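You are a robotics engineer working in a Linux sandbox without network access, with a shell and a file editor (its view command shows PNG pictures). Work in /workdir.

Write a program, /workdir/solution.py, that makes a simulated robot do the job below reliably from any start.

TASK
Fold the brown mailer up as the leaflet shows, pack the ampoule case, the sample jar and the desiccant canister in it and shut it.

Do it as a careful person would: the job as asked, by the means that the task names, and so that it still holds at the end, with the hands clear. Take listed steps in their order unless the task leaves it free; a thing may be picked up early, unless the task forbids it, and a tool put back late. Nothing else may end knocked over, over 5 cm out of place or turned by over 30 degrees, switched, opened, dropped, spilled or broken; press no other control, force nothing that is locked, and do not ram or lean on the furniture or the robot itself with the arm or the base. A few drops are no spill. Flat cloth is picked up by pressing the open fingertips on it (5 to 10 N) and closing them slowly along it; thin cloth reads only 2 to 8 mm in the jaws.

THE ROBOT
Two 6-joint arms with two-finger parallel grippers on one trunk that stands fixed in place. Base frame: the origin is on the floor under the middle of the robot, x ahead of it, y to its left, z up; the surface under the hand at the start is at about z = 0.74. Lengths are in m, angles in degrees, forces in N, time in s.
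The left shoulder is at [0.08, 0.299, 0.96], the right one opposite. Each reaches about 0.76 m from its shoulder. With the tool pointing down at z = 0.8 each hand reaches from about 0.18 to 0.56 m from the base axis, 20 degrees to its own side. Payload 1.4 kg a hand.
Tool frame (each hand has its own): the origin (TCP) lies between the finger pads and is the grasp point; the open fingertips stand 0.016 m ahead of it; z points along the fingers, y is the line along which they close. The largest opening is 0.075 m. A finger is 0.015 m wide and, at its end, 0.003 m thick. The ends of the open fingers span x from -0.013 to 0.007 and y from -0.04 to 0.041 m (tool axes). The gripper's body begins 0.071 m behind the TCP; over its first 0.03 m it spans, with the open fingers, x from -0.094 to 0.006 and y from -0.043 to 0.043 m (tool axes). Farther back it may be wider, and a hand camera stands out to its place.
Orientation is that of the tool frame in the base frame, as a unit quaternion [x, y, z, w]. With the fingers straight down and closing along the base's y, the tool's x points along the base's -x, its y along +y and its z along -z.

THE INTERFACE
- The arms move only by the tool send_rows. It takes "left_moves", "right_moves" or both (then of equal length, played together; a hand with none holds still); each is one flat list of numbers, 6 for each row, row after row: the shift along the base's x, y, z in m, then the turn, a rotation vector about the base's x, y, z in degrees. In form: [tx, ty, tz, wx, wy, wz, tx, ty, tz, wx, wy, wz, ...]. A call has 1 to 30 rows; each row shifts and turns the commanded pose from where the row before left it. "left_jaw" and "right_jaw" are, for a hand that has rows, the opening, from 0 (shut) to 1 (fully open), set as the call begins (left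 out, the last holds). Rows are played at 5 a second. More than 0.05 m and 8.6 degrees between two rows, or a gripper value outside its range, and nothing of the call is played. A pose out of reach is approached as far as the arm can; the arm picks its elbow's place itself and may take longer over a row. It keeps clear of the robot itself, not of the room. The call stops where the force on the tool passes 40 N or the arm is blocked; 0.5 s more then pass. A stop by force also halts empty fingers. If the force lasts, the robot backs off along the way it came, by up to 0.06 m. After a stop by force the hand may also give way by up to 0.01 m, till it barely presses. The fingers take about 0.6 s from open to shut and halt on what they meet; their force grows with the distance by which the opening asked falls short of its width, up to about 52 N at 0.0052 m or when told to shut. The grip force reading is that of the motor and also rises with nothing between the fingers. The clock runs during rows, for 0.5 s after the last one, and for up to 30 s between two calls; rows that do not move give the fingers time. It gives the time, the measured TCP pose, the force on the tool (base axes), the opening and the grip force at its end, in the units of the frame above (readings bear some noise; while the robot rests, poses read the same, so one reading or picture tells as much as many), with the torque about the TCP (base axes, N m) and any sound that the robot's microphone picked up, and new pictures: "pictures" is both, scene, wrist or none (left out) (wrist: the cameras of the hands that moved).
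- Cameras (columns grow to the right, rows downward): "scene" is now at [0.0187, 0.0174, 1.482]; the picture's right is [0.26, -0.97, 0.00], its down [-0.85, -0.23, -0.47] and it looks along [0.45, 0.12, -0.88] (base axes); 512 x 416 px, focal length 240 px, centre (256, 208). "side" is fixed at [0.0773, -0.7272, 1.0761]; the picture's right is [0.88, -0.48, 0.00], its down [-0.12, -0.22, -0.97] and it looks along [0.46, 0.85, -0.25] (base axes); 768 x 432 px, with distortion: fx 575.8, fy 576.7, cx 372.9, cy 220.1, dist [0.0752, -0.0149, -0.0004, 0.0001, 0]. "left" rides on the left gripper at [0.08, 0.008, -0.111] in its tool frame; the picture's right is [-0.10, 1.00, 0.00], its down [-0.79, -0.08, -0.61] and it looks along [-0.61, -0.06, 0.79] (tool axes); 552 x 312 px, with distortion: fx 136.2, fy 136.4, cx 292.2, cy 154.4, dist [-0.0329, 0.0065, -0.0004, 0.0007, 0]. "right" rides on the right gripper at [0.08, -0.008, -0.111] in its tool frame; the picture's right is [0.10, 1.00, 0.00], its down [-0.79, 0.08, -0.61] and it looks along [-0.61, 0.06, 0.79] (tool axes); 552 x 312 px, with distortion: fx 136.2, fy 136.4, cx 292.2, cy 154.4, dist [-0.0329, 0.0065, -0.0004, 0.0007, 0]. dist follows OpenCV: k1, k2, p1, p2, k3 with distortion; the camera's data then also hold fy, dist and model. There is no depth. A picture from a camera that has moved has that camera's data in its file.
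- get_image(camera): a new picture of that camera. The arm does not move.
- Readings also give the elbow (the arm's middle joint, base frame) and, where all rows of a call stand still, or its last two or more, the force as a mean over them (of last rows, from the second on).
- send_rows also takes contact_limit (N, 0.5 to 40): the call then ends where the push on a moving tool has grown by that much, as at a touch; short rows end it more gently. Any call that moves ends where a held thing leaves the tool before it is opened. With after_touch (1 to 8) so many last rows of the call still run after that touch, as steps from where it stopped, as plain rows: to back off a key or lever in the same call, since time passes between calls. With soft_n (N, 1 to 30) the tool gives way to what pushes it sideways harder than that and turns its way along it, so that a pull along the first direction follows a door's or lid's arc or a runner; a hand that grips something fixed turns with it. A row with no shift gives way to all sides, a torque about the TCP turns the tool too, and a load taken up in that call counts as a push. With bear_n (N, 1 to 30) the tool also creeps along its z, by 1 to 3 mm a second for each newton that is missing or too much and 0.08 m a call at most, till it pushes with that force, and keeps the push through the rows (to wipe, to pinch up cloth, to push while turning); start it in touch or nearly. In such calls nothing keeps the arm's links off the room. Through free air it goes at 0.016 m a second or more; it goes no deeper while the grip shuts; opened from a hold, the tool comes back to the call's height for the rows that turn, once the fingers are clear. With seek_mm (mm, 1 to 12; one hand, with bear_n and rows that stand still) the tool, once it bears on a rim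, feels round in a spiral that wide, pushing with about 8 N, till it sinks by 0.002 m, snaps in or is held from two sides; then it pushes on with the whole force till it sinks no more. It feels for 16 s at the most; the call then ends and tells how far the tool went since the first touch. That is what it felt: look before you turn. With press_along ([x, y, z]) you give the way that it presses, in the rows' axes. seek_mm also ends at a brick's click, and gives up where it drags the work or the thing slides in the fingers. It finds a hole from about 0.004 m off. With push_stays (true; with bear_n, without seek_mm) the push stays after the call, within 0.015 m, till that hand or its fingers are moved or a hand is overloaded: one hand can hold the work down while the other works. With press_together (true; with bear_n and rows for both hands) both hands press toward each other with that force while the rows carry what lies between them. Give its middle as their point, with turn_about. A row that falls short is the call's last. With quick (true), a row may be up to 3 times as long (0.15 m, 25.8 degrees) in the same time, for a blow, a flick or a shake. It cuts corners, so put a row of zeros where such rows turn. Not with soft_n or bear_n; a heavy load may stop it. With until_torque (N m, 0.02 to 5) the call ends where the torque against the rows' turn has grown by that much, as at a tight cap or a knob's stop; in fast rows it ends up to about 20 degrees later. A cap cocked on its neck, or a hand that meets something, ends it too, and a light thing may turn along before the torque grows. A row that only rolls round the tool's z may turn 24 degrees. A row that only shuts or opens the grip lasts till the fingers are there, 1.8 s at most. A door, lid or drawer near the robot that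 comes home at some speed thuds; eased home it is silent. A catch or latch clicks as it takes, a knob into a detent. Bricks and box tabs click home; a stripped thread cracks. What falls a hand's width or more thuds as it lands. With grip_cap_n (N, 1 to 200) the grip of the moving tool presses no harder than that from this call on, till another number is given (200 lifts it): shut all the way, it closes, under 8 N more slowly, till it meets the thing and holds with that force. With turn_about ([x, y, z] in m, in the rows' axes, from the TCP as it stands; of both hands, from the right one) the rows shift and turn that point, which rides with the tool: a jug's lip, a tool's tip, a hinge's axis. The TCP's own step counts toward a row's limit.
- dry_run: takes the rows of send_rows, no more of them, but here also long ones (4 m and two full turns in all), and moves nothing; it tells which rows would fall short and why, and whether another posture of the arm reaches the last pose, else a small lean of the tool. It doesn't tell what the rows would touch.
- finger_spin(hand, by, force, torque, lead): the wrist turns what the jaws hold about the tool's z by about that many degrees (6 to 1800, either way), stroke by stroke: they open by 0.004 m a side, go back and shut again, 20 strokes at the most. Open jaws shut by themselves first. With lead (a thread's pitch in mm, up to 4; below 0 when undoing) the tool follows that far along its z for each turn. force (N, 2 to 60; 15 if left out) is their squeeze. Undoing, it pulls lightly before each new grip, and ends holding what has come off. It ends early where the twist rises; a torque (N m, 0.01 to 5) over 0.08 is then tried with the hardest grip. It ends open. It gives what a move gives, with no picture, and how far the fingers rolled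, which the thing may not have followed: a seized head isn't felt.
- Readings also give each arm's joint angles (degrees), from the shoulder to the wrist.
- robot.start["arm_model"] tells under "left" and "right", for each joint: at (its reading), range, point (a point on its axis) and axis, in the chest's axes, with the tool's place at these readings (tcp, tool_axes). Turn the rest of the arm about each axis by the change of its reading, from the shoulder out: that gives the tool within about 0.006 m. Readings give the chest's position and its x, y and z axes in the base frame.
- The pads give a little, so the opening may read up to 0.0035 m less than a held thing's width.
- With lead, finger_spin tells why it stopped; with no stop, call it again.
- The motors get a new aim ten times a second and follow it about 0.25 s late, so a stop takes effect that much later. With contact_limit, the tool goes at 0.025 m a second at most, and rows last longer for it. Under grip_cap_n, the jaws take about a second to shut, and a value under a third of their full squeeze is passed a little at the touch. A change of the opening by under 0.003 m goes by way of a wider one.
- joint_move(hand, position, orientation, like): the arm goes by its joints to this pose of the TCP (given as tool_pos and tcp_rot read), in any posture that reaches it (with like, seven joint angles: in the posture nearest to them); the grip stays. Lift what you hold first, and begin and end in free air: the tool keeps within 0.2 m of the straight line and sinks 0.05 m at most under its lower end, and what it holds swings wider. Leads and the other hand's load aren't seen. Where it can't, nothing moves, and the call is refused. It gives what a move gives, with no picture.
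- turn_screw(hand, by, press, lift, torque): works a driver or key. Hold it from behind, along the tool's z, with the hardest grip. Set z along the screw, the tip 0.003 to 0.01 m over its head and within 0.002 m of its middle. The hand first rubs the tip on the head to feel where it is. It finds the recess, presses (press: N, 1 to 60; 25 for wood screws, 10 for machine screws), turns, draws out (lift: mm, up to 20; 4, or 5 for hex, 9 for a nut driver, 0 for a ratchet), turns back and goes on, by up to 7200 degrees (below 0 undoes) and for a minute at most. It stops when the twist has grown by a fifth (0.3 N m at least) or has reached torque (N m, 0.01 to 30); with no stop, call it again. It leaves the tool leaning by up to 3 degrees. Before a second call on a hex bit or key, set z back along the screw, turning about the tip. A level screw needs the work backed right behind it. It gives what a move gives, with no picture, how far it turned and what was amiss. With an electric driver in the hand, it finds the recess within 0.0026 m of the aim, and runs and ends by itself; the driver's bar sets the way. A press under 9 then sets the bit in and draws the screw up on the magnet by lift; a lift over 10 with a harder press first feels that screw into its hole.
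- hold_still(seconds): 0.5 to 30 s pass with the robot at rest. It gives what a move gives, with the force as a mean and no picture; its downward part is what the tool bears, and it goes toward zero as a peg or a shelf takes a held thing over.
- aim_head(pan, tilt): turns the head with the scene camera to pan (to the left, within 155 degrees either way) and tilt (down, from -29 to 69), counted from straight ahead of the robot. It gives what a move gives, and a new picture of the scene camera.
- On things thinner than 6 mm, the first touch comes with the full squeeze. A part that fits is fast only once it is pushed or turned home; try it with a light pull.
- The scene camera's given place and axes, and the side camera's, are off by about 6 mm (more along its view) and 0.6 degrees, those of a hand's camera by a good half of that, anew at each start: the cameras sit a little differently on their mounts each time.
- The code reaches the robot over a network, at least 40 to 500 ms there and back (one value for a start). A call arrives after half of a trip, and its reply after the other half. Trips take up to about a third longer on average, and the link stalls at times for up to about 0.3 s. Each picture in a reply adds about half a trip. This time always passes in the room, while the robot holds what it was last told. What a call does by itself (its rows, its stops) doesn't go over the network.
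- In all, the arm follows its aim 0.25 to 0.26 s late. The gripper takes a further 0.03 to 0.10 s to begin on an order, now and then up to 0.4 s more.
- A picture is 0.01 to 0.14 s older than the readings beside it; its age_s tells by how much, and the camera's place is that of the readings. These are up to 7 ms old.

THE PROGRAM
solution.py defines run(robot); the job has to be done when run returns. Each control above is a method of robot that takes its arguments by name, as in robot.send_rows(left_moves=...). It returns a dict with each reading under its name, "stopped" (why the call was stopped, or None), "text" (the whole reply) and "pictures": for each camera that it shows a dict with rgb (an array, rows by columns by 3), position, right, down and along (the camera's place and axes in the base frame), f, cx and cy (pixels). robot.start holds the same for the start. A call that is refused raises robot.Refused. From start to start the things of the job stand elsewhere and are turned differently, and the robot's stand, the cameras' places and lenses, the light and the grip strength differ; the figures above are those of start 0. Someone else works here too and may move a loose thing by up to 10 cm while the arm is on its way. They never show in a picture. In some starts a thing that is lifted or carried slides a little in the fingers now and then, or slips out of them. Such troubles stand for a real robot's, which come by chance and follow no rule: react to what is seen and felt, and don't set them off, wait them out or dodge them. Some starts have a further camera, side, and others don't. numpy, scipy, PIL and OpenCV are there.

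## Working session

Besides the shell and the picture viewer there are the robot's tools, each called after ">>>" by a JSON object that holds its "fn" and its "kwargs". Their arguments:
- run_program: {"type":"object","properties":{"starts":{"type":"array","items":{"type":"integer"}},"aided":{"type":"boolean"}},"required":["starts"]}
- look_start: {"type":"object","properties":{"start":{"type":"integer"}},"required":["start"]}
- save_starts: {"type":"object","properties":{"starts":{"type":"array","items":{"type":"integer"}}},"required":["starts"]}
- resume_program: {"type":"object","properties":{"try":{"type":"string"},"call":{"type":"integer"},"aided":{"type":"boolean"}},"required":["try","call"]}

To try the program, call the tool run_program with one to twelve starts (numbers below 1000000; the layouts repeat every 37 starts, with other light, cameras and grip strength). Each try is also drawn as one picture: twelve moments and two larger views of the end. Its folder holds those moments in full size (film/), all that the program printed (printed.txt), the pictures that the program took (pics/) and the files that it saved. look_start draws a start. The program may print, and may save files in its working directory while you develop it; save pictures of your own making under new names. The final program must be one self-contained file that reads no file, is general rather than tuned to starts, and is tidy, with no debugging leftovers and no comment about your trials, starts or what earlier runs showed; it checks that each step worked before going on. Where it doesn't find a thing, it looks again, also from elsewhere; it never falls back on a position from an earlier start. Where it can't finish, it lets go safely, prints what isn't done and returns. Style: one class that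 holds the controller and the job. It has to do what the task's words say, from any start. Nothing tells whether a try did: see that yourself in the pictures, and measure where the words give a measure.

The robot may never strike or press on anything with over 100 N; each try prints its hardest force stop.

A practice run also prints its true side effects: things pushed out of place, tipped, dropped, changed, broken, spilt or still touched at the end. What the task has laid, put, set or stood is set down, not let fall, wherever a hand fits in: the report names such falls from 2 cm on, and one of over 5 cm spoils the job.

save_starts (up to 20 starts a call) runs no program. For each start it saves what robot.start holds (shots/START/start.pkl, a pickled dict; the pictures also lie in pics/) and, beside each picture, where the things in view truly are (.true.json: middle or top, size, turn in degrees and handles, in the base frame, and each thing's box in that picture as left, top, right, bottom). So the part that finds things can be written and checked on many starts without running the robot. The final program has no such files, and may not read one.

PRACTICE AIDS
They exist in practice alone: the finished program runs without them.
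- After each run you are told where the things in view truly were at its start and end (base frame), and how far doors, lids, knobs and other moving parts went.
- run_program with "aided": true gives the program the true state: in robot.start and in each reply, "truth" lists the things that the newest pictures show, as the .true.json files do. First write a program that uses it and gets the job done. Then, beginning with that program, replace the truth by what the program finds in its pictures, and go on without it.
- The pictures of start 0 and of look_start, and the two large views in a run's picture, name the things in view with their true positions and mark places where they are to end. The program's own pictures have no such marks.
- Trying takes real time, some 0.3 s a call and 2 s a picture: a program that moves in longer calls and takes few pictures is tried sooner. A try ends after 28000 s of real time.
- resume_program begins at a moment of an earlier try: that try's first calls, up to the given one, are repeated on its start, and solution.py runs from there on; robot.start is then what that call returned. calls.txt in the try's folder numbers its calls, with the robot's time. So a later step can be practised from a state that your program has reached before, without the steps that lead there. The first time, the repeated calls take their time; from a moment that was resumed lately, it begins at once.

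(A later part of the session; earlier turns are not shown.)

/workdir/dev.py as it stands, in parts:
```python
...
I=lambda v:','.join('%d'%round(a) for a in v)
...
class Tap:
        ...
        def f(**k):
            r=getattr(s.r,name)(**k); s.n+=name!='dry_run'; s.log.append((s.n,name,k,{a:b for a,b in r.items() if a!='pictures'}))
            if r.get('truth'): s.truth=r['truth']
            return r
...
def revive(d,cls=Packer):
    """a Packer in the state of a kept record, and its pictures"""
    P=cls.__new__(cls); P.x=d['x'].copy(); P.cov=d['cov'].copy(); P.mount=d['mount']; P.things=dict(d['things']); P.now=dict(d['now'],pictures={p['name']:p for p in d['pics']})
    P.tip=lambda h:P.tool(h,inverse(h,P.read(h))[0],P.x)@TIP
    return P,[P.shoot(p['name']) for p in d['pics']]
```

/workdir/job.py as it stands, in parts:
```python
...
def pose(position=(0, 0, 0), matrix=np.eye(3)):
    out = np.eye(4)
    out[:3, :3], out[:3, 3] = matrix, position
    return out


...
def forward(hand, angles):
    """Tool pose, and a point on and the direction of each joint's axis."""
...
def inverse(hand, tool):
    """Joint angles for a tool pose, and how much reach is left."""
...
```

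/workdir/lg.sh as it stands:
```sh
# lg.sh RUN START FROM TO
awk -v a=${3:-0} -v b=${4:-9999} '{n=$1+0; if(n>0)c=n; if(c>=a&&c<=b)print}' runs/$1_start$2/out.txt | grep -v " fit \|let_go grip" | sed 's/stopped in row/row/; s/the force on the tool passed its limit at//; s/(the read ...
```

```bash
cd /workdir && sed -n 261,500p p6.py; cat dev.py
```

```text
            self.go(hand, [(point + half, matrix, force) for point, _, force in lower], 15, braced=True)
            self.go(hand, [self.straddle(hand, 90, 82, 12, 24, 56, 44, hug=2)[0]], 10, jaw=56, braced=True)
        for inner, lean in ((28, 15), (48, 8)):
            waypoint, gap = self.straddle(hand, 90, 96, inner, lean, reach=47, push=3, hug=2)
            self.go(hand, [waypoint], 10, jaw=gap, braced=True)
        self.lock_side(hand)
        self.release([hand], 70)
        self.leave_floor(OTHER[hand])

    def lock_side(self, hand):
        """Squeeze the double wall and draw it down until both tabs are heard to click."""
        s, self.clicks = -SIDE[hand], 0

        def astride(gap, z, outward=0, down=0):
            return (s * (94.8 - gap / 2), 0, z), attitude(90, 12), (s * outward, 0, -down)

        self.go(hand, [astride(36, 13, -2, 2), astride(26, 10, 0, 2)], 8, jaw=36, braced=True)
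        for harder in (0, 2, 4):
            self.grip([hand], 0, 8, grip_cap_n=26)
            if self.clicks < 2:
                self.go(hand, [astride(10, 10), astride(10, 10), astride(10, 4, 5, 8), astride(10, 4, 5, 16 + harder)], 8,
                        rest=3, grip_cap_n=9 + 1.5 * harder)
                self.go(hand, [astride(10, self.where(hand)[2])], 8)
            if self.clicks >= 2:
                self.locked.add(hand)
                break
            self.grip([hand], 14)
            self.go(hand, [astride(14, 13)], 8)
        self.grip([hand], 30, grip_cap_n=200)

    def look_at_side(self, hand):
        outer, rim, inner = (f'{hand} {part}' for part in ('outer', 'rim', 'inner'))
        shut = {outer: 90, rim: 84, inner: 96}
        if hand in self.locked:
            self.expect(shut)
            self.look({outer: (20, 95)}, ({}, {outer: 39, rim: 68, inner: 41}))
        else:
            self.look({outer: (0, 95), rim: (0, 90), inner: (0, 100)}, ({}, shut, {outer: 39, rim: 68, inner: 41}))
        if self.crease(outer) > 80 and self.crease(rim) + self.crease(inner) > 150:
            self.expect(shut)
            self.locked.add(hand)
        else:
            self.locked.discard(hand)

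    def close_sides(self):
        def look_at_ears(hand):
            self.look({f'{hand} front ear': (-60, 125), f'{hand} back ear': (-60, 125), 'front': (55, 105),
                       'back': (55, 105), 'lid': (-70, -20), hand + ' outer': (0, 40)})

        for hand in HANDS[::-1]:
            self.until(f'the {hand} ears', lambda: not self.open_ears(hand), lambda: self.fold_ears(hand),
                       lambda: look_at_ears(hand))
        for hand in HANDS[::-1]:
            self.straighten(20, 8)
            self.until(f'the {hand} side', lambda: self.crease(hand + ' outer') > 14, lambda: self.crease_side(hand),
                       lambda: look_at_ears(hand))
        for hand in HANDS[::-1]:
            self.straighten(20, 8)
            self.until(f'locking the {hand} side', lambda: hand in self.locked, lambda: self.roll_side(hand),
                       lambda: self.look_at_side(hand))

    # ------------------------------------------------------------ the lid

    def wing_grasp(self, hand, angle, out=22):
        s, name = -SIDE[hand], hand + ' wing'
        return self.frame(name, {name: angle}) @ pose((s * (82 + out), 176.2, 1.5), np.array([[0, 0, -s], [-1, 0, 0], [0, s, 0]]))

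    def crease_wings(self):
        """Take both wings and turn each in beyond square, while the other hand steadies the lid."""
        inward = self.frame('lid')[:3, 2]

        def beside(hand, out):
            return self.wing_grasp(hand, 0, out)[:3, 3] - 3 * inward, self.wing_grasp(hand, 24)[:3, :3]

        self.fly({h: self.at(*beside(h, 72))[0] for h in HANDS}, 130, jaw=44)
        self.both(lambda h: [beside(h, 24)], 15)
        self.both(lambda h: [way(self.wing_grasp(h, 24))], 4, jaw=0, rest=2)
        for right, left in (((24, 110), (24, 50)), ((110, 50), (50, 110)), ((50, 55), (110, 55))):
            self.both(lambda h: [way(self.wing_grasp(h, a)) for a in np.linspace(*(left if h == 'left' else right), 5)[1:]],
                      rest=8 * (max(right[1], left[1]) > 90))
        self.grip(HANDS, 30, 2)
        self.both(lambda h: [way(self.wing_grasp(h, 55, 65))])
        self.expect({h + ' wing': 55 for h in HANDS})

    def pinch_wings(self):
        """Squeeze both wings flat against the lid, so that they spring back to about square."""
        def astride(hand, angle, gap, push=0, away=0):
            s, name = -SIDE[hand], hand + ' wing'
            wing, slant = self.frame(name, {name: angle}), self.wing_grasp(hand, 20)
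            point = apply(wing, (s * 116, 176, 0)) - self.frame(name, {name: 20})[:3, 2] * gap / 2
            return point + (s * away, 0, 0), slant[:3, :3], push * wing[:3, 2]

        self.fly({h: self.at(*astride(h, 50, 47, away=45))[0] for h in HANDS}, 100, jaw=47)
        self.both(lambda h: [astride(h, a, 47, push) for a, push in ((50, 0), (70, 2), (90, 3), (110, 3), (125, 2))], 12)
        self.both(lambda h: [astride(h, 148, 29)], 6, jaw=29)
        self.both(lambda h: [astride(h, 160, 24)], 6)
        self.grip(HANDS, 0, 15, grip_cap_n=15)
        self.both(lambda h: [astride(h, 125, 47)], 6, jaw=47, grip_cap_n=200)
        self.both(lambda h: [astride(h, 100, 47), astride(h, 90, 47, away=45)], 15)
        self.expect({h + ' wing': 98 for h in HANDS})

    def fold_wings(self):
        def least():
            return min(self.crease(h + ' wing') for h in HANDS)

        self.until('the wings', lambda: least() > 86, lambda: self.pinch_wings() if least() > 35 else self.crease_wings(),
                   lambda: self.look({'left wing': (0, 125), 'right wing': (0, 125), 'lid': (-70, -15)}), 5)

    def hold_rim(self):
        """The left hand holds the mailer down by its left side, if it does not already."""
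        if not self.aim['left'][1].any():
            matrix = attitude(90, 10, -24)
            self.hop('left', (-90, -10, 85), matrix, 110, jaw=0)
            self.go('left', [((-90, -10, 68), matrix), ((-90, -10, 64), matrix), ((-90, -10, 64), matrix, (0, 0, -27))], 10)

    def lower_lid(self):
        """Push the lid shut once, its tuck still straight, so that it stays leaning over the mailer."""
        def behind(angle, push=0):
            return self.behind('tuck', angle, (58, 238), attitude(90, 10, np.interp(angle, (-10, 70), (75, 35))), push, 'lid')

        self.hold_rim()
        angle = self.crease('lid')
        point, matrix, _ = behind(angle - 8)
        self.hop('right', point + (45, 0, 0), matrix, 130, jaw=0)
        self.go('right', [(point, matrix)], 20)
        self.go('right', [behind(a, np.interp(a, (angle, 40, 88), (0.5, 1.5, 2))) for a in np.linspace(angle, 88, 8)], 18,
                braced=True, rest=10)
        self.go('right', [behind(70, 0.5), behind(50), behind(30), (behind(30)[0] + (50, 0, 10), behind(30)[1])], 20)
        self.expect({'lid': 50})

    def fold_tuck(self):
        """Take the tuck and fold it down, raising the lid as it goes."""
        def grasp(lid, tuck, out=28):
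            return way(self.frame('tuck', {'lid': lid, 'tuck': tuck})
                       @ pose((28, 216.8 + out, 1.5), rot((0, 0, -38)) @ np.array([[1, 0, 0], [0, 0, -1], [0, 1, 0]])))

        self.hold_rim()
        start = np.array([self.crease('lid'), self.crease('tuck')])
        self.hop('right', *grasp(*start, 75)[:2], 170, jaw=50)
        self.go('right', [grasp(*start)], 15)
        self.pinch(['right'])
        self.go('right', [grasp(*angles) for angles in np.linspace(start, (-20, 104), 8)[1:]], 15, braced=True, rest=5)
        self.go('right', [grasp(*angles) for angles in np.linspace((-20, 104), (10, 56), 5)[1:]], 15, braced=True)
        self.grip(['right'], 50, 2)
        self.go('right', [grasp(14, 54, 75)])
        self.expect({'lid': 20, 'tuck': 54})

    def tuck_in(self):
        """Squeeze the tuck against the wings, lead it in behind the front wall and press the lid shut."""
        def rolled(lean):
            return rot((lean, 0, 0)) @ attitude(180, 32)

        def on_tuck(lid, tuck, lean, gap, extra=None, down=0):
            flap, cover = (self.frame(name, {'lid': lid, 'tuck': tuck}) for name in ('tuck', 'lid'))
            point = apply(flap, (10, 251.8, 0))
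            to_hinge = apply(cover, (10, 112.2, 1.5)) - point
            to_hinge /= norm(to_hinge)
            push = 0 if extra is None else 5 * ramp(tuck, 50, 100) / (to_hinge @ flap[:3, 2]) + extra
            return point + rot((lean, 0, 0))[:, 1] * gap / 2, rolled(lean), push * to_hinge + down * cover[:3, 2]

        def on_lid(lid, lean, gap, push):
            cover = self.frame('lid', {'lid': lid})
            return apply(cover, (10, 181.8, 0)) - rot((lean, 0, 0))[:, 1] * gap / 2, rolled(lean), push * cover[:3, 2]

        self.hold_rim()
        lid, tuck = self.crease('lid'), self.crease('tuck')
        point, matrix, _ = on_tuck(lid, tuck, 8, 56)
        self.hop('right', point + (0, 0, 14), matrix, 185, jaw=56)
        self.go('right', [(point, matrix)] + [on_tuck(a, b, 8, 56, 0.5) for a, b in
                                              np.linspace((lid, tuck), (max(lid, 36), 112), 5)[1:]], 8, braced=True)
        self.go('right', [on_tuck(40, 112, 8, 44, 1)], 6, jaw=44, braced=True)
        self.grip(['right'], 0, 7, grip_cap_n=8)
        gap = self.gap('right')
        if gap < 20:
            raise RuntimeError('the fingers slipped off the tuck')
        self.go('right', [on_tuck(45, 114, 12, gap), on_tuck(55, 114, 22, gap, down=1), on_tuck(68, 114, 34, gap, down=2)],
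                8, braced=True)
        gap += 6
        self.go('right', [on_lid(70, 28, gap, 3)], 8, jaw=gap, grip_cap_n=200, braced=True)
        self.go('right', [on_lid(74, 16, gap, 3.5), on_lid(80, 6, gap, 4)], 8, braced=True)
        self.go('right', [on_lid(87, -3, gap, 5), on_lid(87, -3, gap, 9)], 6, braced=True, rest=20)
        self.release(['right'], 70)
        self.expect({'lid': 91, 'tuck': 88})

    def shut_lid(self):
        def step():
            if self.crease('tuck') > 35:
                self.tuck_in()
            elif self.crease('lid') > 10:
                self.fold_tuck()
            else:
                self.lower_lid()

        def check():
            if self.crease('lid') > 80:
                self.release(['left'])
            self.stand_by([h for h in HANDS if not self.aim[h][1].any()], 190)
            self.inspect({'lid': (-70, 97), 'tuck': (-10, 110), 'back': (75, 100)},
                         ({}, {'lid': 50, 'tuck': 60}, {'lid': 50, 'tuck': 0}))

        self.until('shutting the lid', lambda: self.crease('lid') + self.crease('back') > 174 and self.crease('tuck') > 70,
                   step, check, 7)

    # ------------------------------------------------------------ the job

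    def stages(self):
        return [('finding the things', self.survey),
                ('clearing the bench', self.clear_bench),
                ('laying out the blank', self.lay_out),
                ('raising the front and back walls', self.raise_walls),
                ('turning the mailer', self.straighten),
                ('folding in the ears and locking the sides', self.close_sides),
                ('packing the things', self.pack),
                ('folding the wings', self.fold_wings),
                ('shutting the lid', self.shut_lid)]

    def work(self):
        stages = self.stages()
        try:
            while stages:
                stages[0][1]()
                stages.pop(0)
            print('The mailer is folded, packed and shut.')
        except (RuntimeError, self.robot.Refused) as trouble:
            print(f'Gave up: {trouble}. Not done: {", ".join(name for name, _ in stages)}.')
        try:
            if stages:
                self.let_go()
            self.park(HANDS)
        except (RuntimeError, self.robot.Refused) as trouble:
            print(f'The hands could not be taken clear: {trouble}.')


def run(robot):
    Packer(robot).work()
import os,sys,pickle,time,traceback,re,numpy as np,cv2
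from job import *
import job
np.set_printoptions(precision=1,suppress=True,linewidth=220)
TN={'front wall':'front','back wall':'back','lid':'lid','tuck flap':'tuck'}
for h in HANDS: TN.update({h+' front ear':h+' front ear',h+' back ear':h+' back ear',h+' lid wing':h+' wing',h+' outer wall':h+' outer',h+' wall top':h+' rim',h+' inner wall':h+' inner'})
I=lambda v:','.join('%d'%round(a) for a in v)
def short(n): w=n.split(); return n if len(w)==1 else w[0][0].upper()+(''.join(a[0] for a in w[1:]) if len(w)>2 else w[1][:3])
def truth_of(T):
    A={};B=None;C={}
    for t in T:
        if t['name']=='brown mailer': B=np.array([t['centre'][0]*1e3,t['centre'][1]*1e3,t['yaw'],t['tilt']])
        elif t['name'] in THINGS: C[t['name']]=np.r_[np.array(t['centre'])*1e3-(0,0,740),t['yaw'],t['tilt']]
        elif 'now' in t and t['name'][13:] in TN: A[TN[t['name'][13:]]]=t['now']
    for t in T:
        w=t['name'].split()[-2:]
        if w[-1]=='ear' and w[0] not in A and B is not None:
            a=np.array(t['axis'])*np.sign(t['axis'][2]+1e-9)
            if a[2]>.03: A[w[0]]=atand(a[2],(a@rot((0,0,B[2])))[1]*(1 if w[0]=='back' else -1))
    return B,A,C
def overlay(P,pic,k=2,x=None):
    im=cv2.resize(np.ascontiguousarray(pic['rgb'][...,::-1]),None,fx=k,fy=k,interpolation=cv2.INTER_CUBIC)
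    for p in P.card_edges(pic,P.x if x is None else x)[0]: cv2.circle(im,tuple(np.round((p+0.5)*k-0.5).astype(int).tolist()),1,(255,0,255),-1)
    return im
SKIP=('go','both','hop','fly','move','<lambda>','press','release','bend','park','stand_by','look','grip','pinch','send','wait','<listcomp>','<genexpr>','shoot','until')
def caller():
    f=sys._getframe(2); via=''
    while f.f_code.co_name in SKIP:
        if f.f_code.co_name in('press','release','bend','park','stand_by','fly','pinch'): via=f.f_code.co_name
        f=f.f_back
    return f.f_code.co_name+('/'+via if via else '')
class Tap:
    def __init__(s,r,n=0): s.r=r; s.start=r.start; s.log=[]; s.n=n; s.Refused=getattr(r,'Refused',Exception); s.truth=r.start.get('truth',[])
    def __getattr__(s,name):
        def f(**k):
            r=getattr(s.r,name)(**k); s.n+=name!='dry_run'; s.log.append((s.n,name,k,{a:b for a,b in r.items() if a!='pictures'}))
            if r.get('truth'): s.truth=r['truth']
            return r
        return f
class Stop(Exception): pass
class Dev(Packer):
    only=None; stop=None
    def __init__(s,robot,state=None):
        if state: s.robot=Tap(robot); s.now=robot.start
        else: super().__init__(Tap(robot)); s.true={}; s.shown={}
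        s.f=open('out.txt','w'); s.data=[]; s.cpu=time.process_time()
        if state:
            d=pickle.load(open(state,'rb')); s.robot.n=d.pop('n'); last=d.pop('last'); s.__dict__.update(d); s.shown={}
            for h in HANDS:
                new=s.read(h); s.now=last; old=s.read(h); s.now=robot.start
                if norm((new-old)[:3,3])>2:
                    dq=inverse(h,new)[0]-inverse(h,old)[0]; s.sent[h]=forward(h,inverse(h,s.sent[h])[0]+dq)[0]; s.angles[h]=s.angles[h]+dq; s.aim[h]=(s.tip(h),s.aim[h][1]); s.say('RESYNC',h,I((new-old)[:3,3]))
        job.print=s.shout
    def shout(s,*a): s.say('!!',*a); print(*a)
    def state(s): return dict({k:v for k,v in s.__dict__.items() if k not in('robot','now','f','data','cpu')},n=s.robot.n,last={k:v for k,v in s.now.items() if k!='pictures'})
    def save(s): pickle.dump(s.state(),open('st%d.pkl'%s.robot.n,'wb'))
    def say(s,*a): print(*a,file=s.f,flush=True)
    def tr(s):
        B,A,C=truth_of(s.robot.truth); s.true.update(A)
        A={short(k):'%.0f'%(round(v)+0) for k,v in sorted(A.items())}
        if B is not None: A['M']='%d,%d,%d/%d'%tuple(B)
        for k,v in C.items(): A[k.split()[1][:3]]='%d,%d,%d,%d/%d'%tuple(v)
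        out=' '.join(k+'='+v for k,v in A.items() if s.shown.get(k,'0')!=v); s.shown.update(A); return out
    def send(s,rows,jaws,**o):
        why=super().send(rows,jaws,**o)
        if why: s.say(s.robot.n,'STOP',caller(),why[:170])
        for l in s.now['text'].split('\n'):
            if any(w in l for w in('heard','short by','meet')): s.say(s.robot.n,'  ',l[:150])
        return why
    def move(s,paths,*a,**o):
        w=caller(); B=inv(s.box())
        try: super().move(paths,*a,**o)
        finally:
            free=w.split('/')[-1] in('park','stand_by','fly','release'); t=s.tr()
            e={h:(B@s.tip(h)-B@paths[h][-1][0])[:3,3] for h in paths}
            if not free or t or max(map(norm,e.values()))>8:
                s.say(s.robot.n,w,*['%s %s e%s F%s%s'%(h[0].upper(),I((B@s.tip(h))[:3,3]),I(e[h]),I(s.effort(h)),' g%.0f'%s.gap(h) if s.gap(h)>.5 else '') for h in paths],t)
    def grip(s,hands,gap,*a,**o):
        w=caller()
        try: super().grip(hands,gap,*a,**o)
        finally: s.say(s.robot.n,w,'grip',*['%.1f'%s.gap(h) for h in hands],s.tr())
    def keep(s,kind,pics,**k):
        B,A,C=truth_of(s.robot.truth); s.true.update(A)
        s.data.append(dict(kind=kind,n=s.robot.n,pics=[{a:b for a,b in p.items() if a not in('tone','brown','light')} for p in pics],x=s.x.copy(),cov=s.cov.copy(),mount=s.mount,B=B,true=dict(s.true),fresh=set(A),C=C,things=dict(s.things),now={a:b for a,b in s.now.items() if a!='pictures'},**k))
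    def inspect(s,doubts=(),guesses=({},),cameras=CAMERAS,spread=4):
        s.keep('inspect',[s.shoot(c) for c in cameras],doubts=dict(doubts),guesses=guesses,spread=spread); s.fits=[]; t=time.process_time()
        try: super().inspect(doubts,guesses,cameras,spread)
        finally:
            B,A,C=truth_of(s.robot.truth)
            s.say(s.robot.n,'SEE',I(s.x[BOX]),'' if B is None else 'err '+I(np.r_[s.x[BOX][:2]-B[:2],wrap(s.x[BOX][2]-B[2])]),*['%s=%.0f%s'%(short(k),s.crease(k),'(%.0f)'%A[k] if k in A else '') for k in dict(doubts)],*s.fits,'%.1fs'%(time.process_time()-t),s.tr()); s.fits=None
    def fit_card(s,p):
        s.last_fit=(0,0,0)
        if s.__dict__.get('fits') is None: s.keep('fit',[p])
        ok=super().fit_card(p); t=p['name'][0]+':%d/%d/%d'%s.last_fit+'!'*(not ok)
        if s.__dict__.get('fits') is None: s.say(s.robot.n,'fit',t,I(s.x[BOX]))
        else: s.fits.append(t)
        return ok
    def search(s,*a,**k): super().search(*a,**k); s.say(s.robot.n,'SEARCH',I(s.x[BOX]))
    def spot(s,*a): r=super().spot(*a); s.scores.append('%s%.2f'%(a[0]['name'][0],r[0])); return r
    def find(s,name,pictures,near=None,to_beat=LIKELY):
        s.keep('find',pictures,name=name,near=near); s.scores=[]; r=super().find(name,pictures,near,to_beat); ok=r>to_beat; C=truth_of(s.robot.truth)[2]
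        s.say(s.robot.n,'find',name.split()[1],*s.scores,*([I(s.things[name])] if ok else ['NOT']),*(['err',I(np.r_[s.things[name][:2]-C[name][:2],(s.things[name][2]-C[name][3]+90)%180-90 if 'case' in name else []])] if ok and name in C else [])); return r
    def settle(s,hands):
        a=s.adrift&set(hands); super().settle(hands)
        if a: s.say(s.robot.n,'settle',*[h[0]+' '+I((s.read(h)-s.sent[h])[:3,3]) for h in a],s.now['stopped'] or '')
    def choose_places(s): super().choose_places(); s.say('PLACES',s.across,s.straight)
    def until(s,what,done,step,check,tries=3):
        def go():
            s.save(); s.say('--',what,'call',s.robot.n,'t=%.0f cpu=%.0f'%(s.now['time'],time.process_time()-s.cpu))
            if s.stop and s.stop in what: raise Stop
            step()
        super().until(what,done,go,check,tries)
    def stages(s):
        def wrapped(i,f):
            def g(): s.save(); s.say('== stage',i,'call',s.robot.n,'t=%.0f'%s.now['time']); f()
            return g
        return [(n,wrapped(i,f)) for i,(n,f) in enumerate(super().stages()) if s.only is None or i in s.only]
    def done(s):
        s.save(); s.say('END call',s.robot.n,'t=%.0f cpu=%.0f'%(s.now['time'],time.process_time()-s.cpu),s.tr()); s.f.close()
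        pickle.dump(s.robot.log,open('log.pkl','wb')); pickle.dump(s.data,open('data.pkl','wb'))
def revive(d,cls=Packer):
    """a Packer in the state of a kept record, and its pictures"""
    P=cls.__new__(cls); P.x=d['x'].copy(); P.cov=d['cov'].copy(); P.mount=d['mount']; P.things=dict(d['things']); P.now=dict(d['now'],pictures={p['name']:p for p in d['pics']})
    P.tip=lambda h:P.tool(h,inverse(h,P.read(h))[0],P.x)@TIP
    return P,[P.shoot(p['name']) for p in d['pics']]
```

```bash
cd /workdir; W=220 sh lg.sh 063 0 55 80; echo; W=220 sh lg.sh 063 23 95 112
```

```text
55 overfold/bend L 33,-41,44 e3,-2,-4 F0,3,0 front=107
56 overfold/bend L 33,-26,36 e3,-3,-3 F0,3,-2 front=129
57 overfold L 33,-20,32 e3,-3,-4 F1,7,-7 front=138 Lfe=-6 Rfe=-6
58 overfold L 32,-15,26 e2,-2,-5 F1,12,-19 front=147 Lfe=-27 Rfe=-27
61 overfold L 29,-71,47 e-1,2,3 F0,-1,0 front=96 Lfe=-43 Rfe=-43 M=426,80,-176/0
62 fold_front L 31,-86,82 e1,-1,2 F-1,1,-1 
64 SEE 430,82,184 err 4,2,0 front=95(96) lid=11(11) back=-0(0) Lfe=-41(-43) Rfe=-43(-43) s:304/329/334 l:196/206/319 r:164/166/293 1.9s 
-- the back wall call 64 t=178 cpu=30
66 under_lid/press L 31,-21,2 e1,1,-1 F0,0,-14 
67 STOP under_lid row 6 (right hand):  40 N 
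67 under_lid R 27,270,4 e-3,20,-2 F0,0,0 
!! Setback with the back wall: row 6 (right hand):  40 N 
68 let_go L 33,-22,3 e0,0,0 F0,0,0 R 27,270,4 e0,0,0 F0,0,0 
71 let_go/release L 34,-25,69 e1,-2,-4 F1,0,2 R 32,314,40 e5,-13,-5 F-2,5,3 
72 STOP look_at_back/stand_by row 3 (right hand): the arm was blocked
72 look_at_back/stand_by L 34,-23,103 e45,147,-27 F0,0,0 R 33,315,68 e15,25,-62 F0,0,0 
!! Gave up: row 3 (right hand): the arm was blocked
73 let_go L 34,-23,103 e0,0,0 F0,0,0 R 33,315,68 e0,0,0 F0,0,0 
76 STOP let_go/release row 3 (right hand): the arm was blocked
76 let_go/release L 36,-25,145 e2,-2,-28 F0,0,0 R 39,322,86 e10,-51,-22 F0,0,0 
!! The hands could not be taken clear: row 3 (right hand): the arm was blocked
END call 76 t=197 cpu=30 

95 overfold R 33,16,28 e3,6,-5 F1,-17,-24 back=147 Lbe=-26 lid=-68 Rbe=-26 tuck=-2
98 overfold R 32,73,40 e2,1,-4 F0,0,0 back=93 Lbe=-44 lid=-48 Rbe=-44 tuck=-1
99 fold_back R 30,291,61 e0,1,1 F0,-1,-1 back=90
101 SEE 441,-18,175 err -4,4,0 back=90(90) lid=-47(-48) tuck=-2(-1) front=90(92) Lbe=-52(-44) Rbe=-45 s:274/280/283 l:203/206/341 r:75/77/259 2.1s 
== stage 4 call 101 t=276
-- turning the mailer call 101 t=276 cpu=33
103 carry/fly R 62,-55,83 e0,-1,1 F0,0,0 g30 back=83 Lbe=-43 lid=-54 Rbe=-43 tuck=-2 M=551,230,142/1 jar=677,239,12,166/0 can=603,279,8,-10/0
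104 carry R 62,-53,38 e0,0,0 F0,1,1 g30 back=82 lid=-55 M=577,246,141/17 jar=681,243,12,171/0 can=613,289,8,-2/0
105 carry/pinch grip 0.2 Lbe=-42 lid=-53 M=577,247,141/14
!! Setback with turning the mailer: the fingers did not meet the card
106 let_go L 140,-299,324 e1,0,2 F-1,0,-1 R 63,-54,33 e0,-1,-1 F0,0,1 back=81 M=578,248,141/15
109 let_go/release R 64,-51,103 e1,2,-1 F0,0,0 lid=-52 M=578,248,141/12
110 SEARCH 505,270,112
110 SEE 519,284,119 err -59,36,-22 s:25/55/317! l:2/12/129! r:0/0/295! 1.6s 
-- turning the mailer call 110 t=300 cpu=35
112 carry/fly L 64,-52,83 e2,2,0 F0,1,1 g30 Lfe=-41
```

View /workdir/start0/pics/000_scene.png

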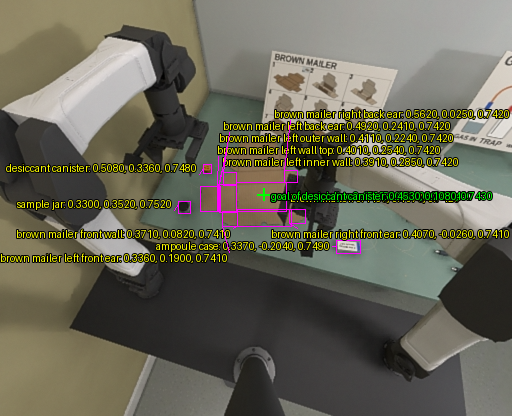

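```bash
cd /workdir && ls runs/063_start0 runs/063_start0/film; ls runs/063_start0/pics | tail -5; python3 - <<'E'
import json,glob
t=json.load(open('shots/0/pics/000_scene.true.json')) if glob.glob('shots/0/pics/000_scene.true.json') else None
print(glob.glob('shots/0/*')[:10], glob.glob('shots/0/pics/*')[:12])
if t:
    for a in (t if isinstance(t,list) else t.get('things',t)): print(a['name'],a.get('centre'),a.get('size'))
E
```

```text
runs/063_start0:
calls.txt
data.pkl
film
film.png
log.pkl
out.txt
pics
printed.txt
solution.py
st0.pkl
st17.pkl
st26.pkl
st32.pkl
st38.pkl
st48.pkl
st6.pkl
st64.pkl
st76.pkl

runs/063_start0/film:
00_0s.png
01_10s.png
02_27s.png
03_42s.png
04_57s.png
05_76s.png
06_94s.png
07_116s.png
08_137s.png
09_154s.png
10_178s.png
11_197s.png
089_left.png
089_right.json
089_right.png
089_scene.json
089_scene.png
['shots/0/start.pkl', 'shots/0/pics'] ['shots/0/pics/000_scene.png', 'shots/0/pics/000_left.json', 'shots/0/pics/000_left.png', 'shots/0/pics/000_side.true.json', 'shots/0/pics/000_scene.json', 'shots/0/pics/000_scene.true.json', 'shots/0/pics/000_right.true.json', 'shots/0/pics/000_right.png', 'shots/0/pics/000_left.true.json', 'shots/0/pics/000_side.json', 'shots/0/pics/000_right.json', 'shots/0/pics/000_side.png']
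brown mailer [0.449, 0.107, 0.742] [0.186, 0.108, 0.003]
ampoule case [0.337, -0.204, 0.749] [0.07, 0.03, 0.018]
brown mailer inside None [0.142, 0.081]
sample jar [0.33, 0.352, 0.752] [0.037, 0.037, 0.025]
desiccant canister [0.508, 0.336, 0.748] [0.03, 0.03, 0.017]
brown mailer right front ear [0.407, -0.026, 0.741] None
brown mailer front wall [0.371, 0.082, 0.741] None
brown mailer left inner wall [0.391, 0.285, 0.742] None
brown mailer left wall top [0.401, 0.254, 0.742] None
brown mailer left front ear [0.336, 0.19, 0.741] None
brown mailer right outer wall [0.487, -0.009, 0.742] None
brown mailer left outer wall [0.411, 0.224, 0.742] None
brown mailer right wall top [0.497, -0.04, 0.742] None
brown mailer right inner wall [0.507, -0.07, 0.742] None
brown mailer left back ear [0.492, 0.241, 0.742] None
brown mailer right back ear [0.562, 0.025, 0.742] None
```

```bash
cd /workdir && cat > t13.py <<'E'
from dev import *
import sys
run=sys.argv[1]
D=pickle.load(open(run+'/data.pkl','rb'))
sts=sorted([int(f[2:-4]) for f in os.listdir(run) if f.startswith('st') and f.endswith('.pkl')])
S=pickle.load(open(run+'/st%d.pkl'%sts[-1],'rb'))
d=[d for d in D if d['kind']=='inspect' and len(d['pics'])==3][0]
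P,pics=revive(d)
im=cv2.resize(np.ascontiguousarray(pics[0]['rgb'][...,::-1]),None,fx=2,fy=2,interpolation=cv2.INTER_CUBIC)
room=S['room']; ch=np.dstack([(room>0)*120+np.clip(room,0,120),(S['footing']>0)*200,(S['spare']>0)*120]).astype(np.uint8)
ch=cv2.resize(ch[::-1,::-1],None,fx=3,fy=3,interpolation=cv2.INTER_NEAREST)
ch=cv2.copyMakeBorder(ch,0,832-ch.shape[0],0,0,0)
cv2.imwrite('v/a.png',np.hstack([im,ch]))
print(S['across'],S['straight'])
E
python3 t13.py runs/063_start0
```

```text
[432  80 180] [422  55 -90]
```

View /workdir/v/a.png

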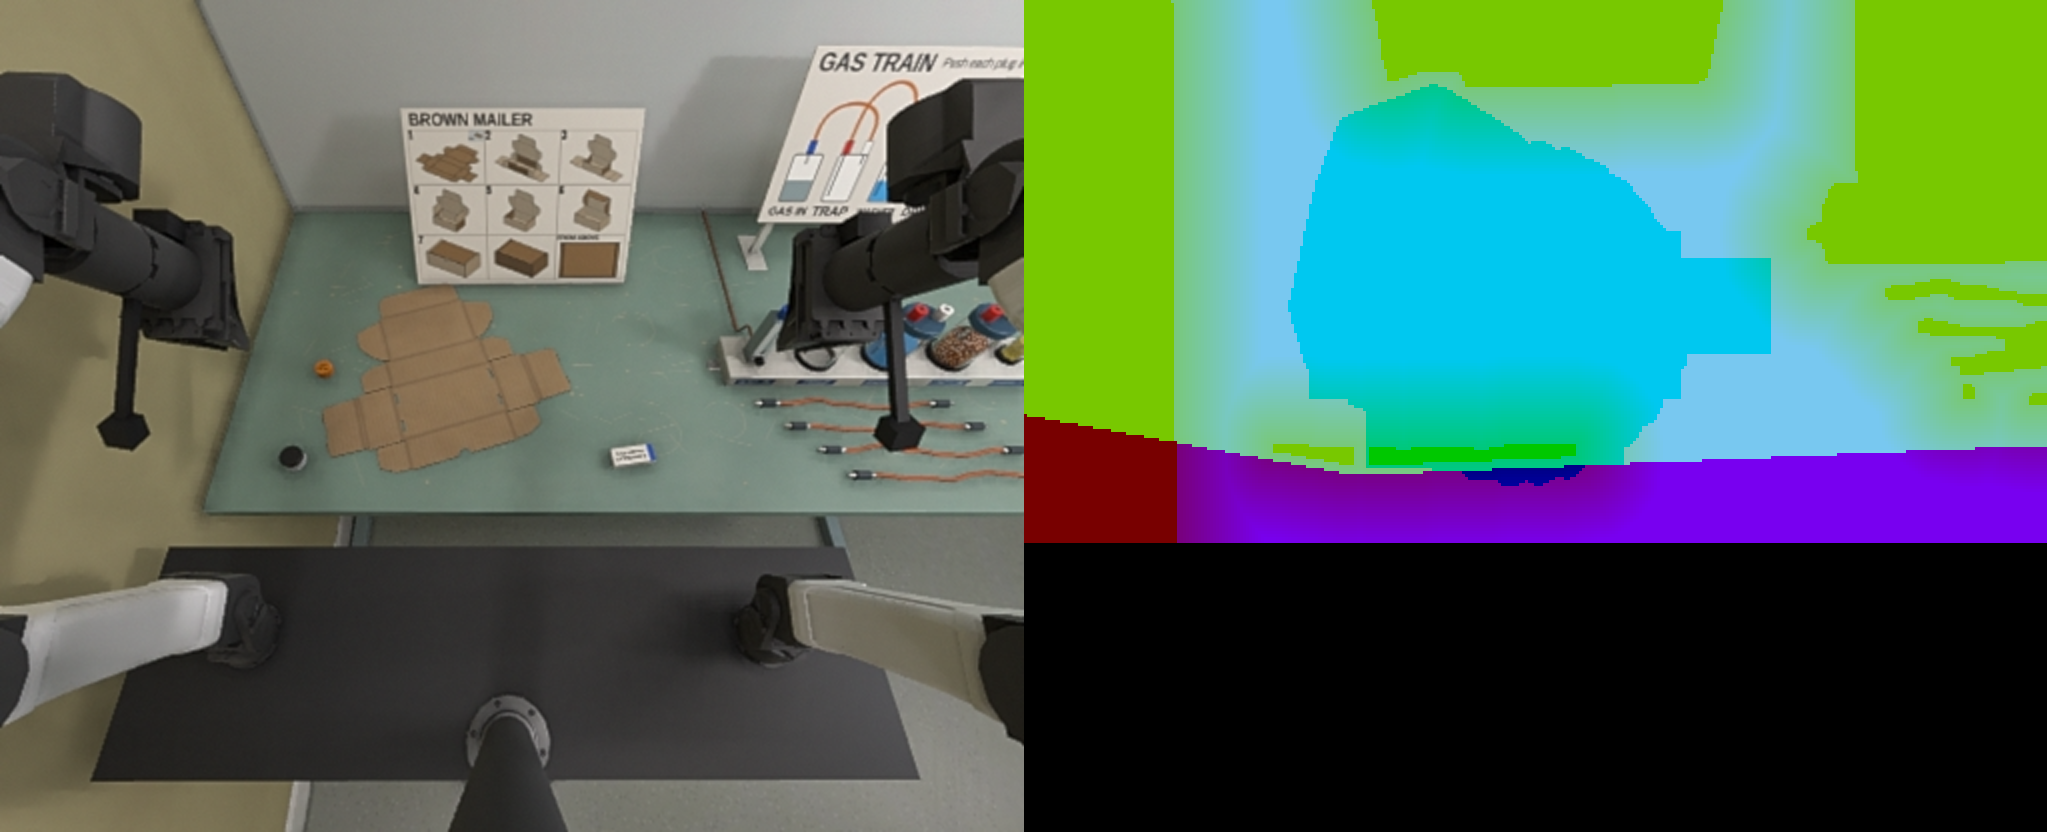

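View /workdir/runs/063_start0/film/11_197s.png

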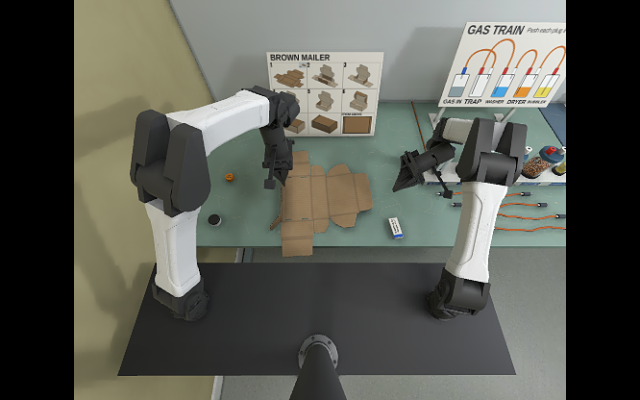

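```bash
cd /workdir && cat > t14.py <<'E'
from dev import *
L=pickle.load(open(sys.argv[1]+'/log.pkl','rb')); h=sys.argv[4]
for n,name,k,r in L:
    if int(sys.argv[2])<=n<=int(sys.argv[3]):
        t=pose(1000*np.array(r[h+'_tool_pos']),Rotation.from_quat(r[h+'_tcp_rot']).as_matrix()); _,pts,_=forward(h,inverse(h,t)[0])
        print(n,name,I(t[:3,3]),'F',I(r[h+'_force']),'T',r[h+'_wrist_torque'],'q',I(r[h+'_joint angles']),'wrist',I(pts[4]),'j4',I(pts[3]),(r['stopped'] or '')[:60])
E
python3 t14.py runs/063_start0 64 76 right; tail -12 runs/063_start0/printed.txt; ls runs/063_start0/pics | tail -12
```

```text
64 send_rows 427,-216,885 F -1,0,0 T [0.08, -0.06, 0.02] q 14,29,0,89,59,82,-48 wrist 444,-204,1056 j4 440,-205,1130 
65 send_rows 420,-222,804 F 1,1,1 T [-0.05, 0.06, 0.0] q -8,55,0,83,60,36,-21 wrist 476,-357,895 j4 499,-361,965 
66 send_rows 420,-222,804 F 0,1,1 T [-0.09, 0.02, 0.03] q -8,55,0,84,60,36,-21 wrist 476,-357,895 j4 499,-361,965 
67 send_rows 422,-206,756 F -1,0,0 T [0.02, -0.02, 0.04] q -6,61,0,84,50,35,-18 wrist 478,-342,847 j4 497,-344,918 stopped in row 6 (right hand): the force on the tool passed 
68 send_rows 422,-206,756 F 0,0,0 T [0.02, 0.02, -0.02] q -6,61,0,84,50,35,-18 wrist 478,-342,847 j4 497,-344,918 
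69 send_rows 422,-206,756 F 0,0,0 T [-0.01, 0.0, -0.02] q -6,61,0,84,50,35,-18 wrist 478,-342,847 j4 497,-344,918 
70 send_rows 422,-206,756 F 0,0,0 T [0.0, 0.02, -0.01] q -6,61,0,84,50,35,-18 wrist 478,-342,847 j4 497,-344,918 
71 send_rows 421,-252,793 F -4,4,-1 T [0.06, 0.01, -0.06] q -11,62,0,75,70,37,-30 wrist 483,-386,882 j4 515,-392,948 
72 send_rows 421,-251,822 F -1,0,0 T [0.01, 0.05, 0.01] q -11,59,0,74,75,37,-30 wrist 484,-385,909 j4 518,-392,974 stopped in row 3 (right hand): the arm was blocked; the comm
73 send_rows 421,-251,822 F -1,0,0 T [-0.02, 0.04, -0.01] q -11,59,0,74,75,37,-30 wrist 484,-385,909 j4 518,-392,974 
74 send_rows 421,-251,821 F 0,0,1 T [-0.01, 0.05, -0.02] q -11,59,0,74,75,37,-30 wrist 484,-385,909 j4 518,-392,974 
75 send_rows 421,-251,821 F -1,0,0 T [0.0, 0.05, -0.01] q -11,59,0,74,75,37,-30 wrist 484,-385,909 j4 518,-392,974 
76 send_rows 418,-258,840 F 1,0,0 T [0.02, 0.0, 0.0] q -11,63,0,64,88,40,-36 wrist 495,-388,922 j4 537,-396,983 stopped in row 3 (right hand): the arm was blocked; the comm
Setback with the back wall: stopped in row 6 (right hand): the force on the tool passed its limit at 40 N (the readings are from after the stop); the commanded pose is now the measured one
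Gave up: stopped in row 3 (right hand): the arm was blocked; the commanded pose is now the measured one. Not done: raising the front and back walls, turning the mailer.
The hands could not be taken clear: stopped in row 3 (right hand): the arm was blocked; the commanded pose is now the measured one.
080_left.json
080_left.png
080_right.json
080_right.png
080_scene.json
080_scene.png
089_left.json
089_left.png
089_right.json
089_right.png
089_scene.json
089_scene.png
```

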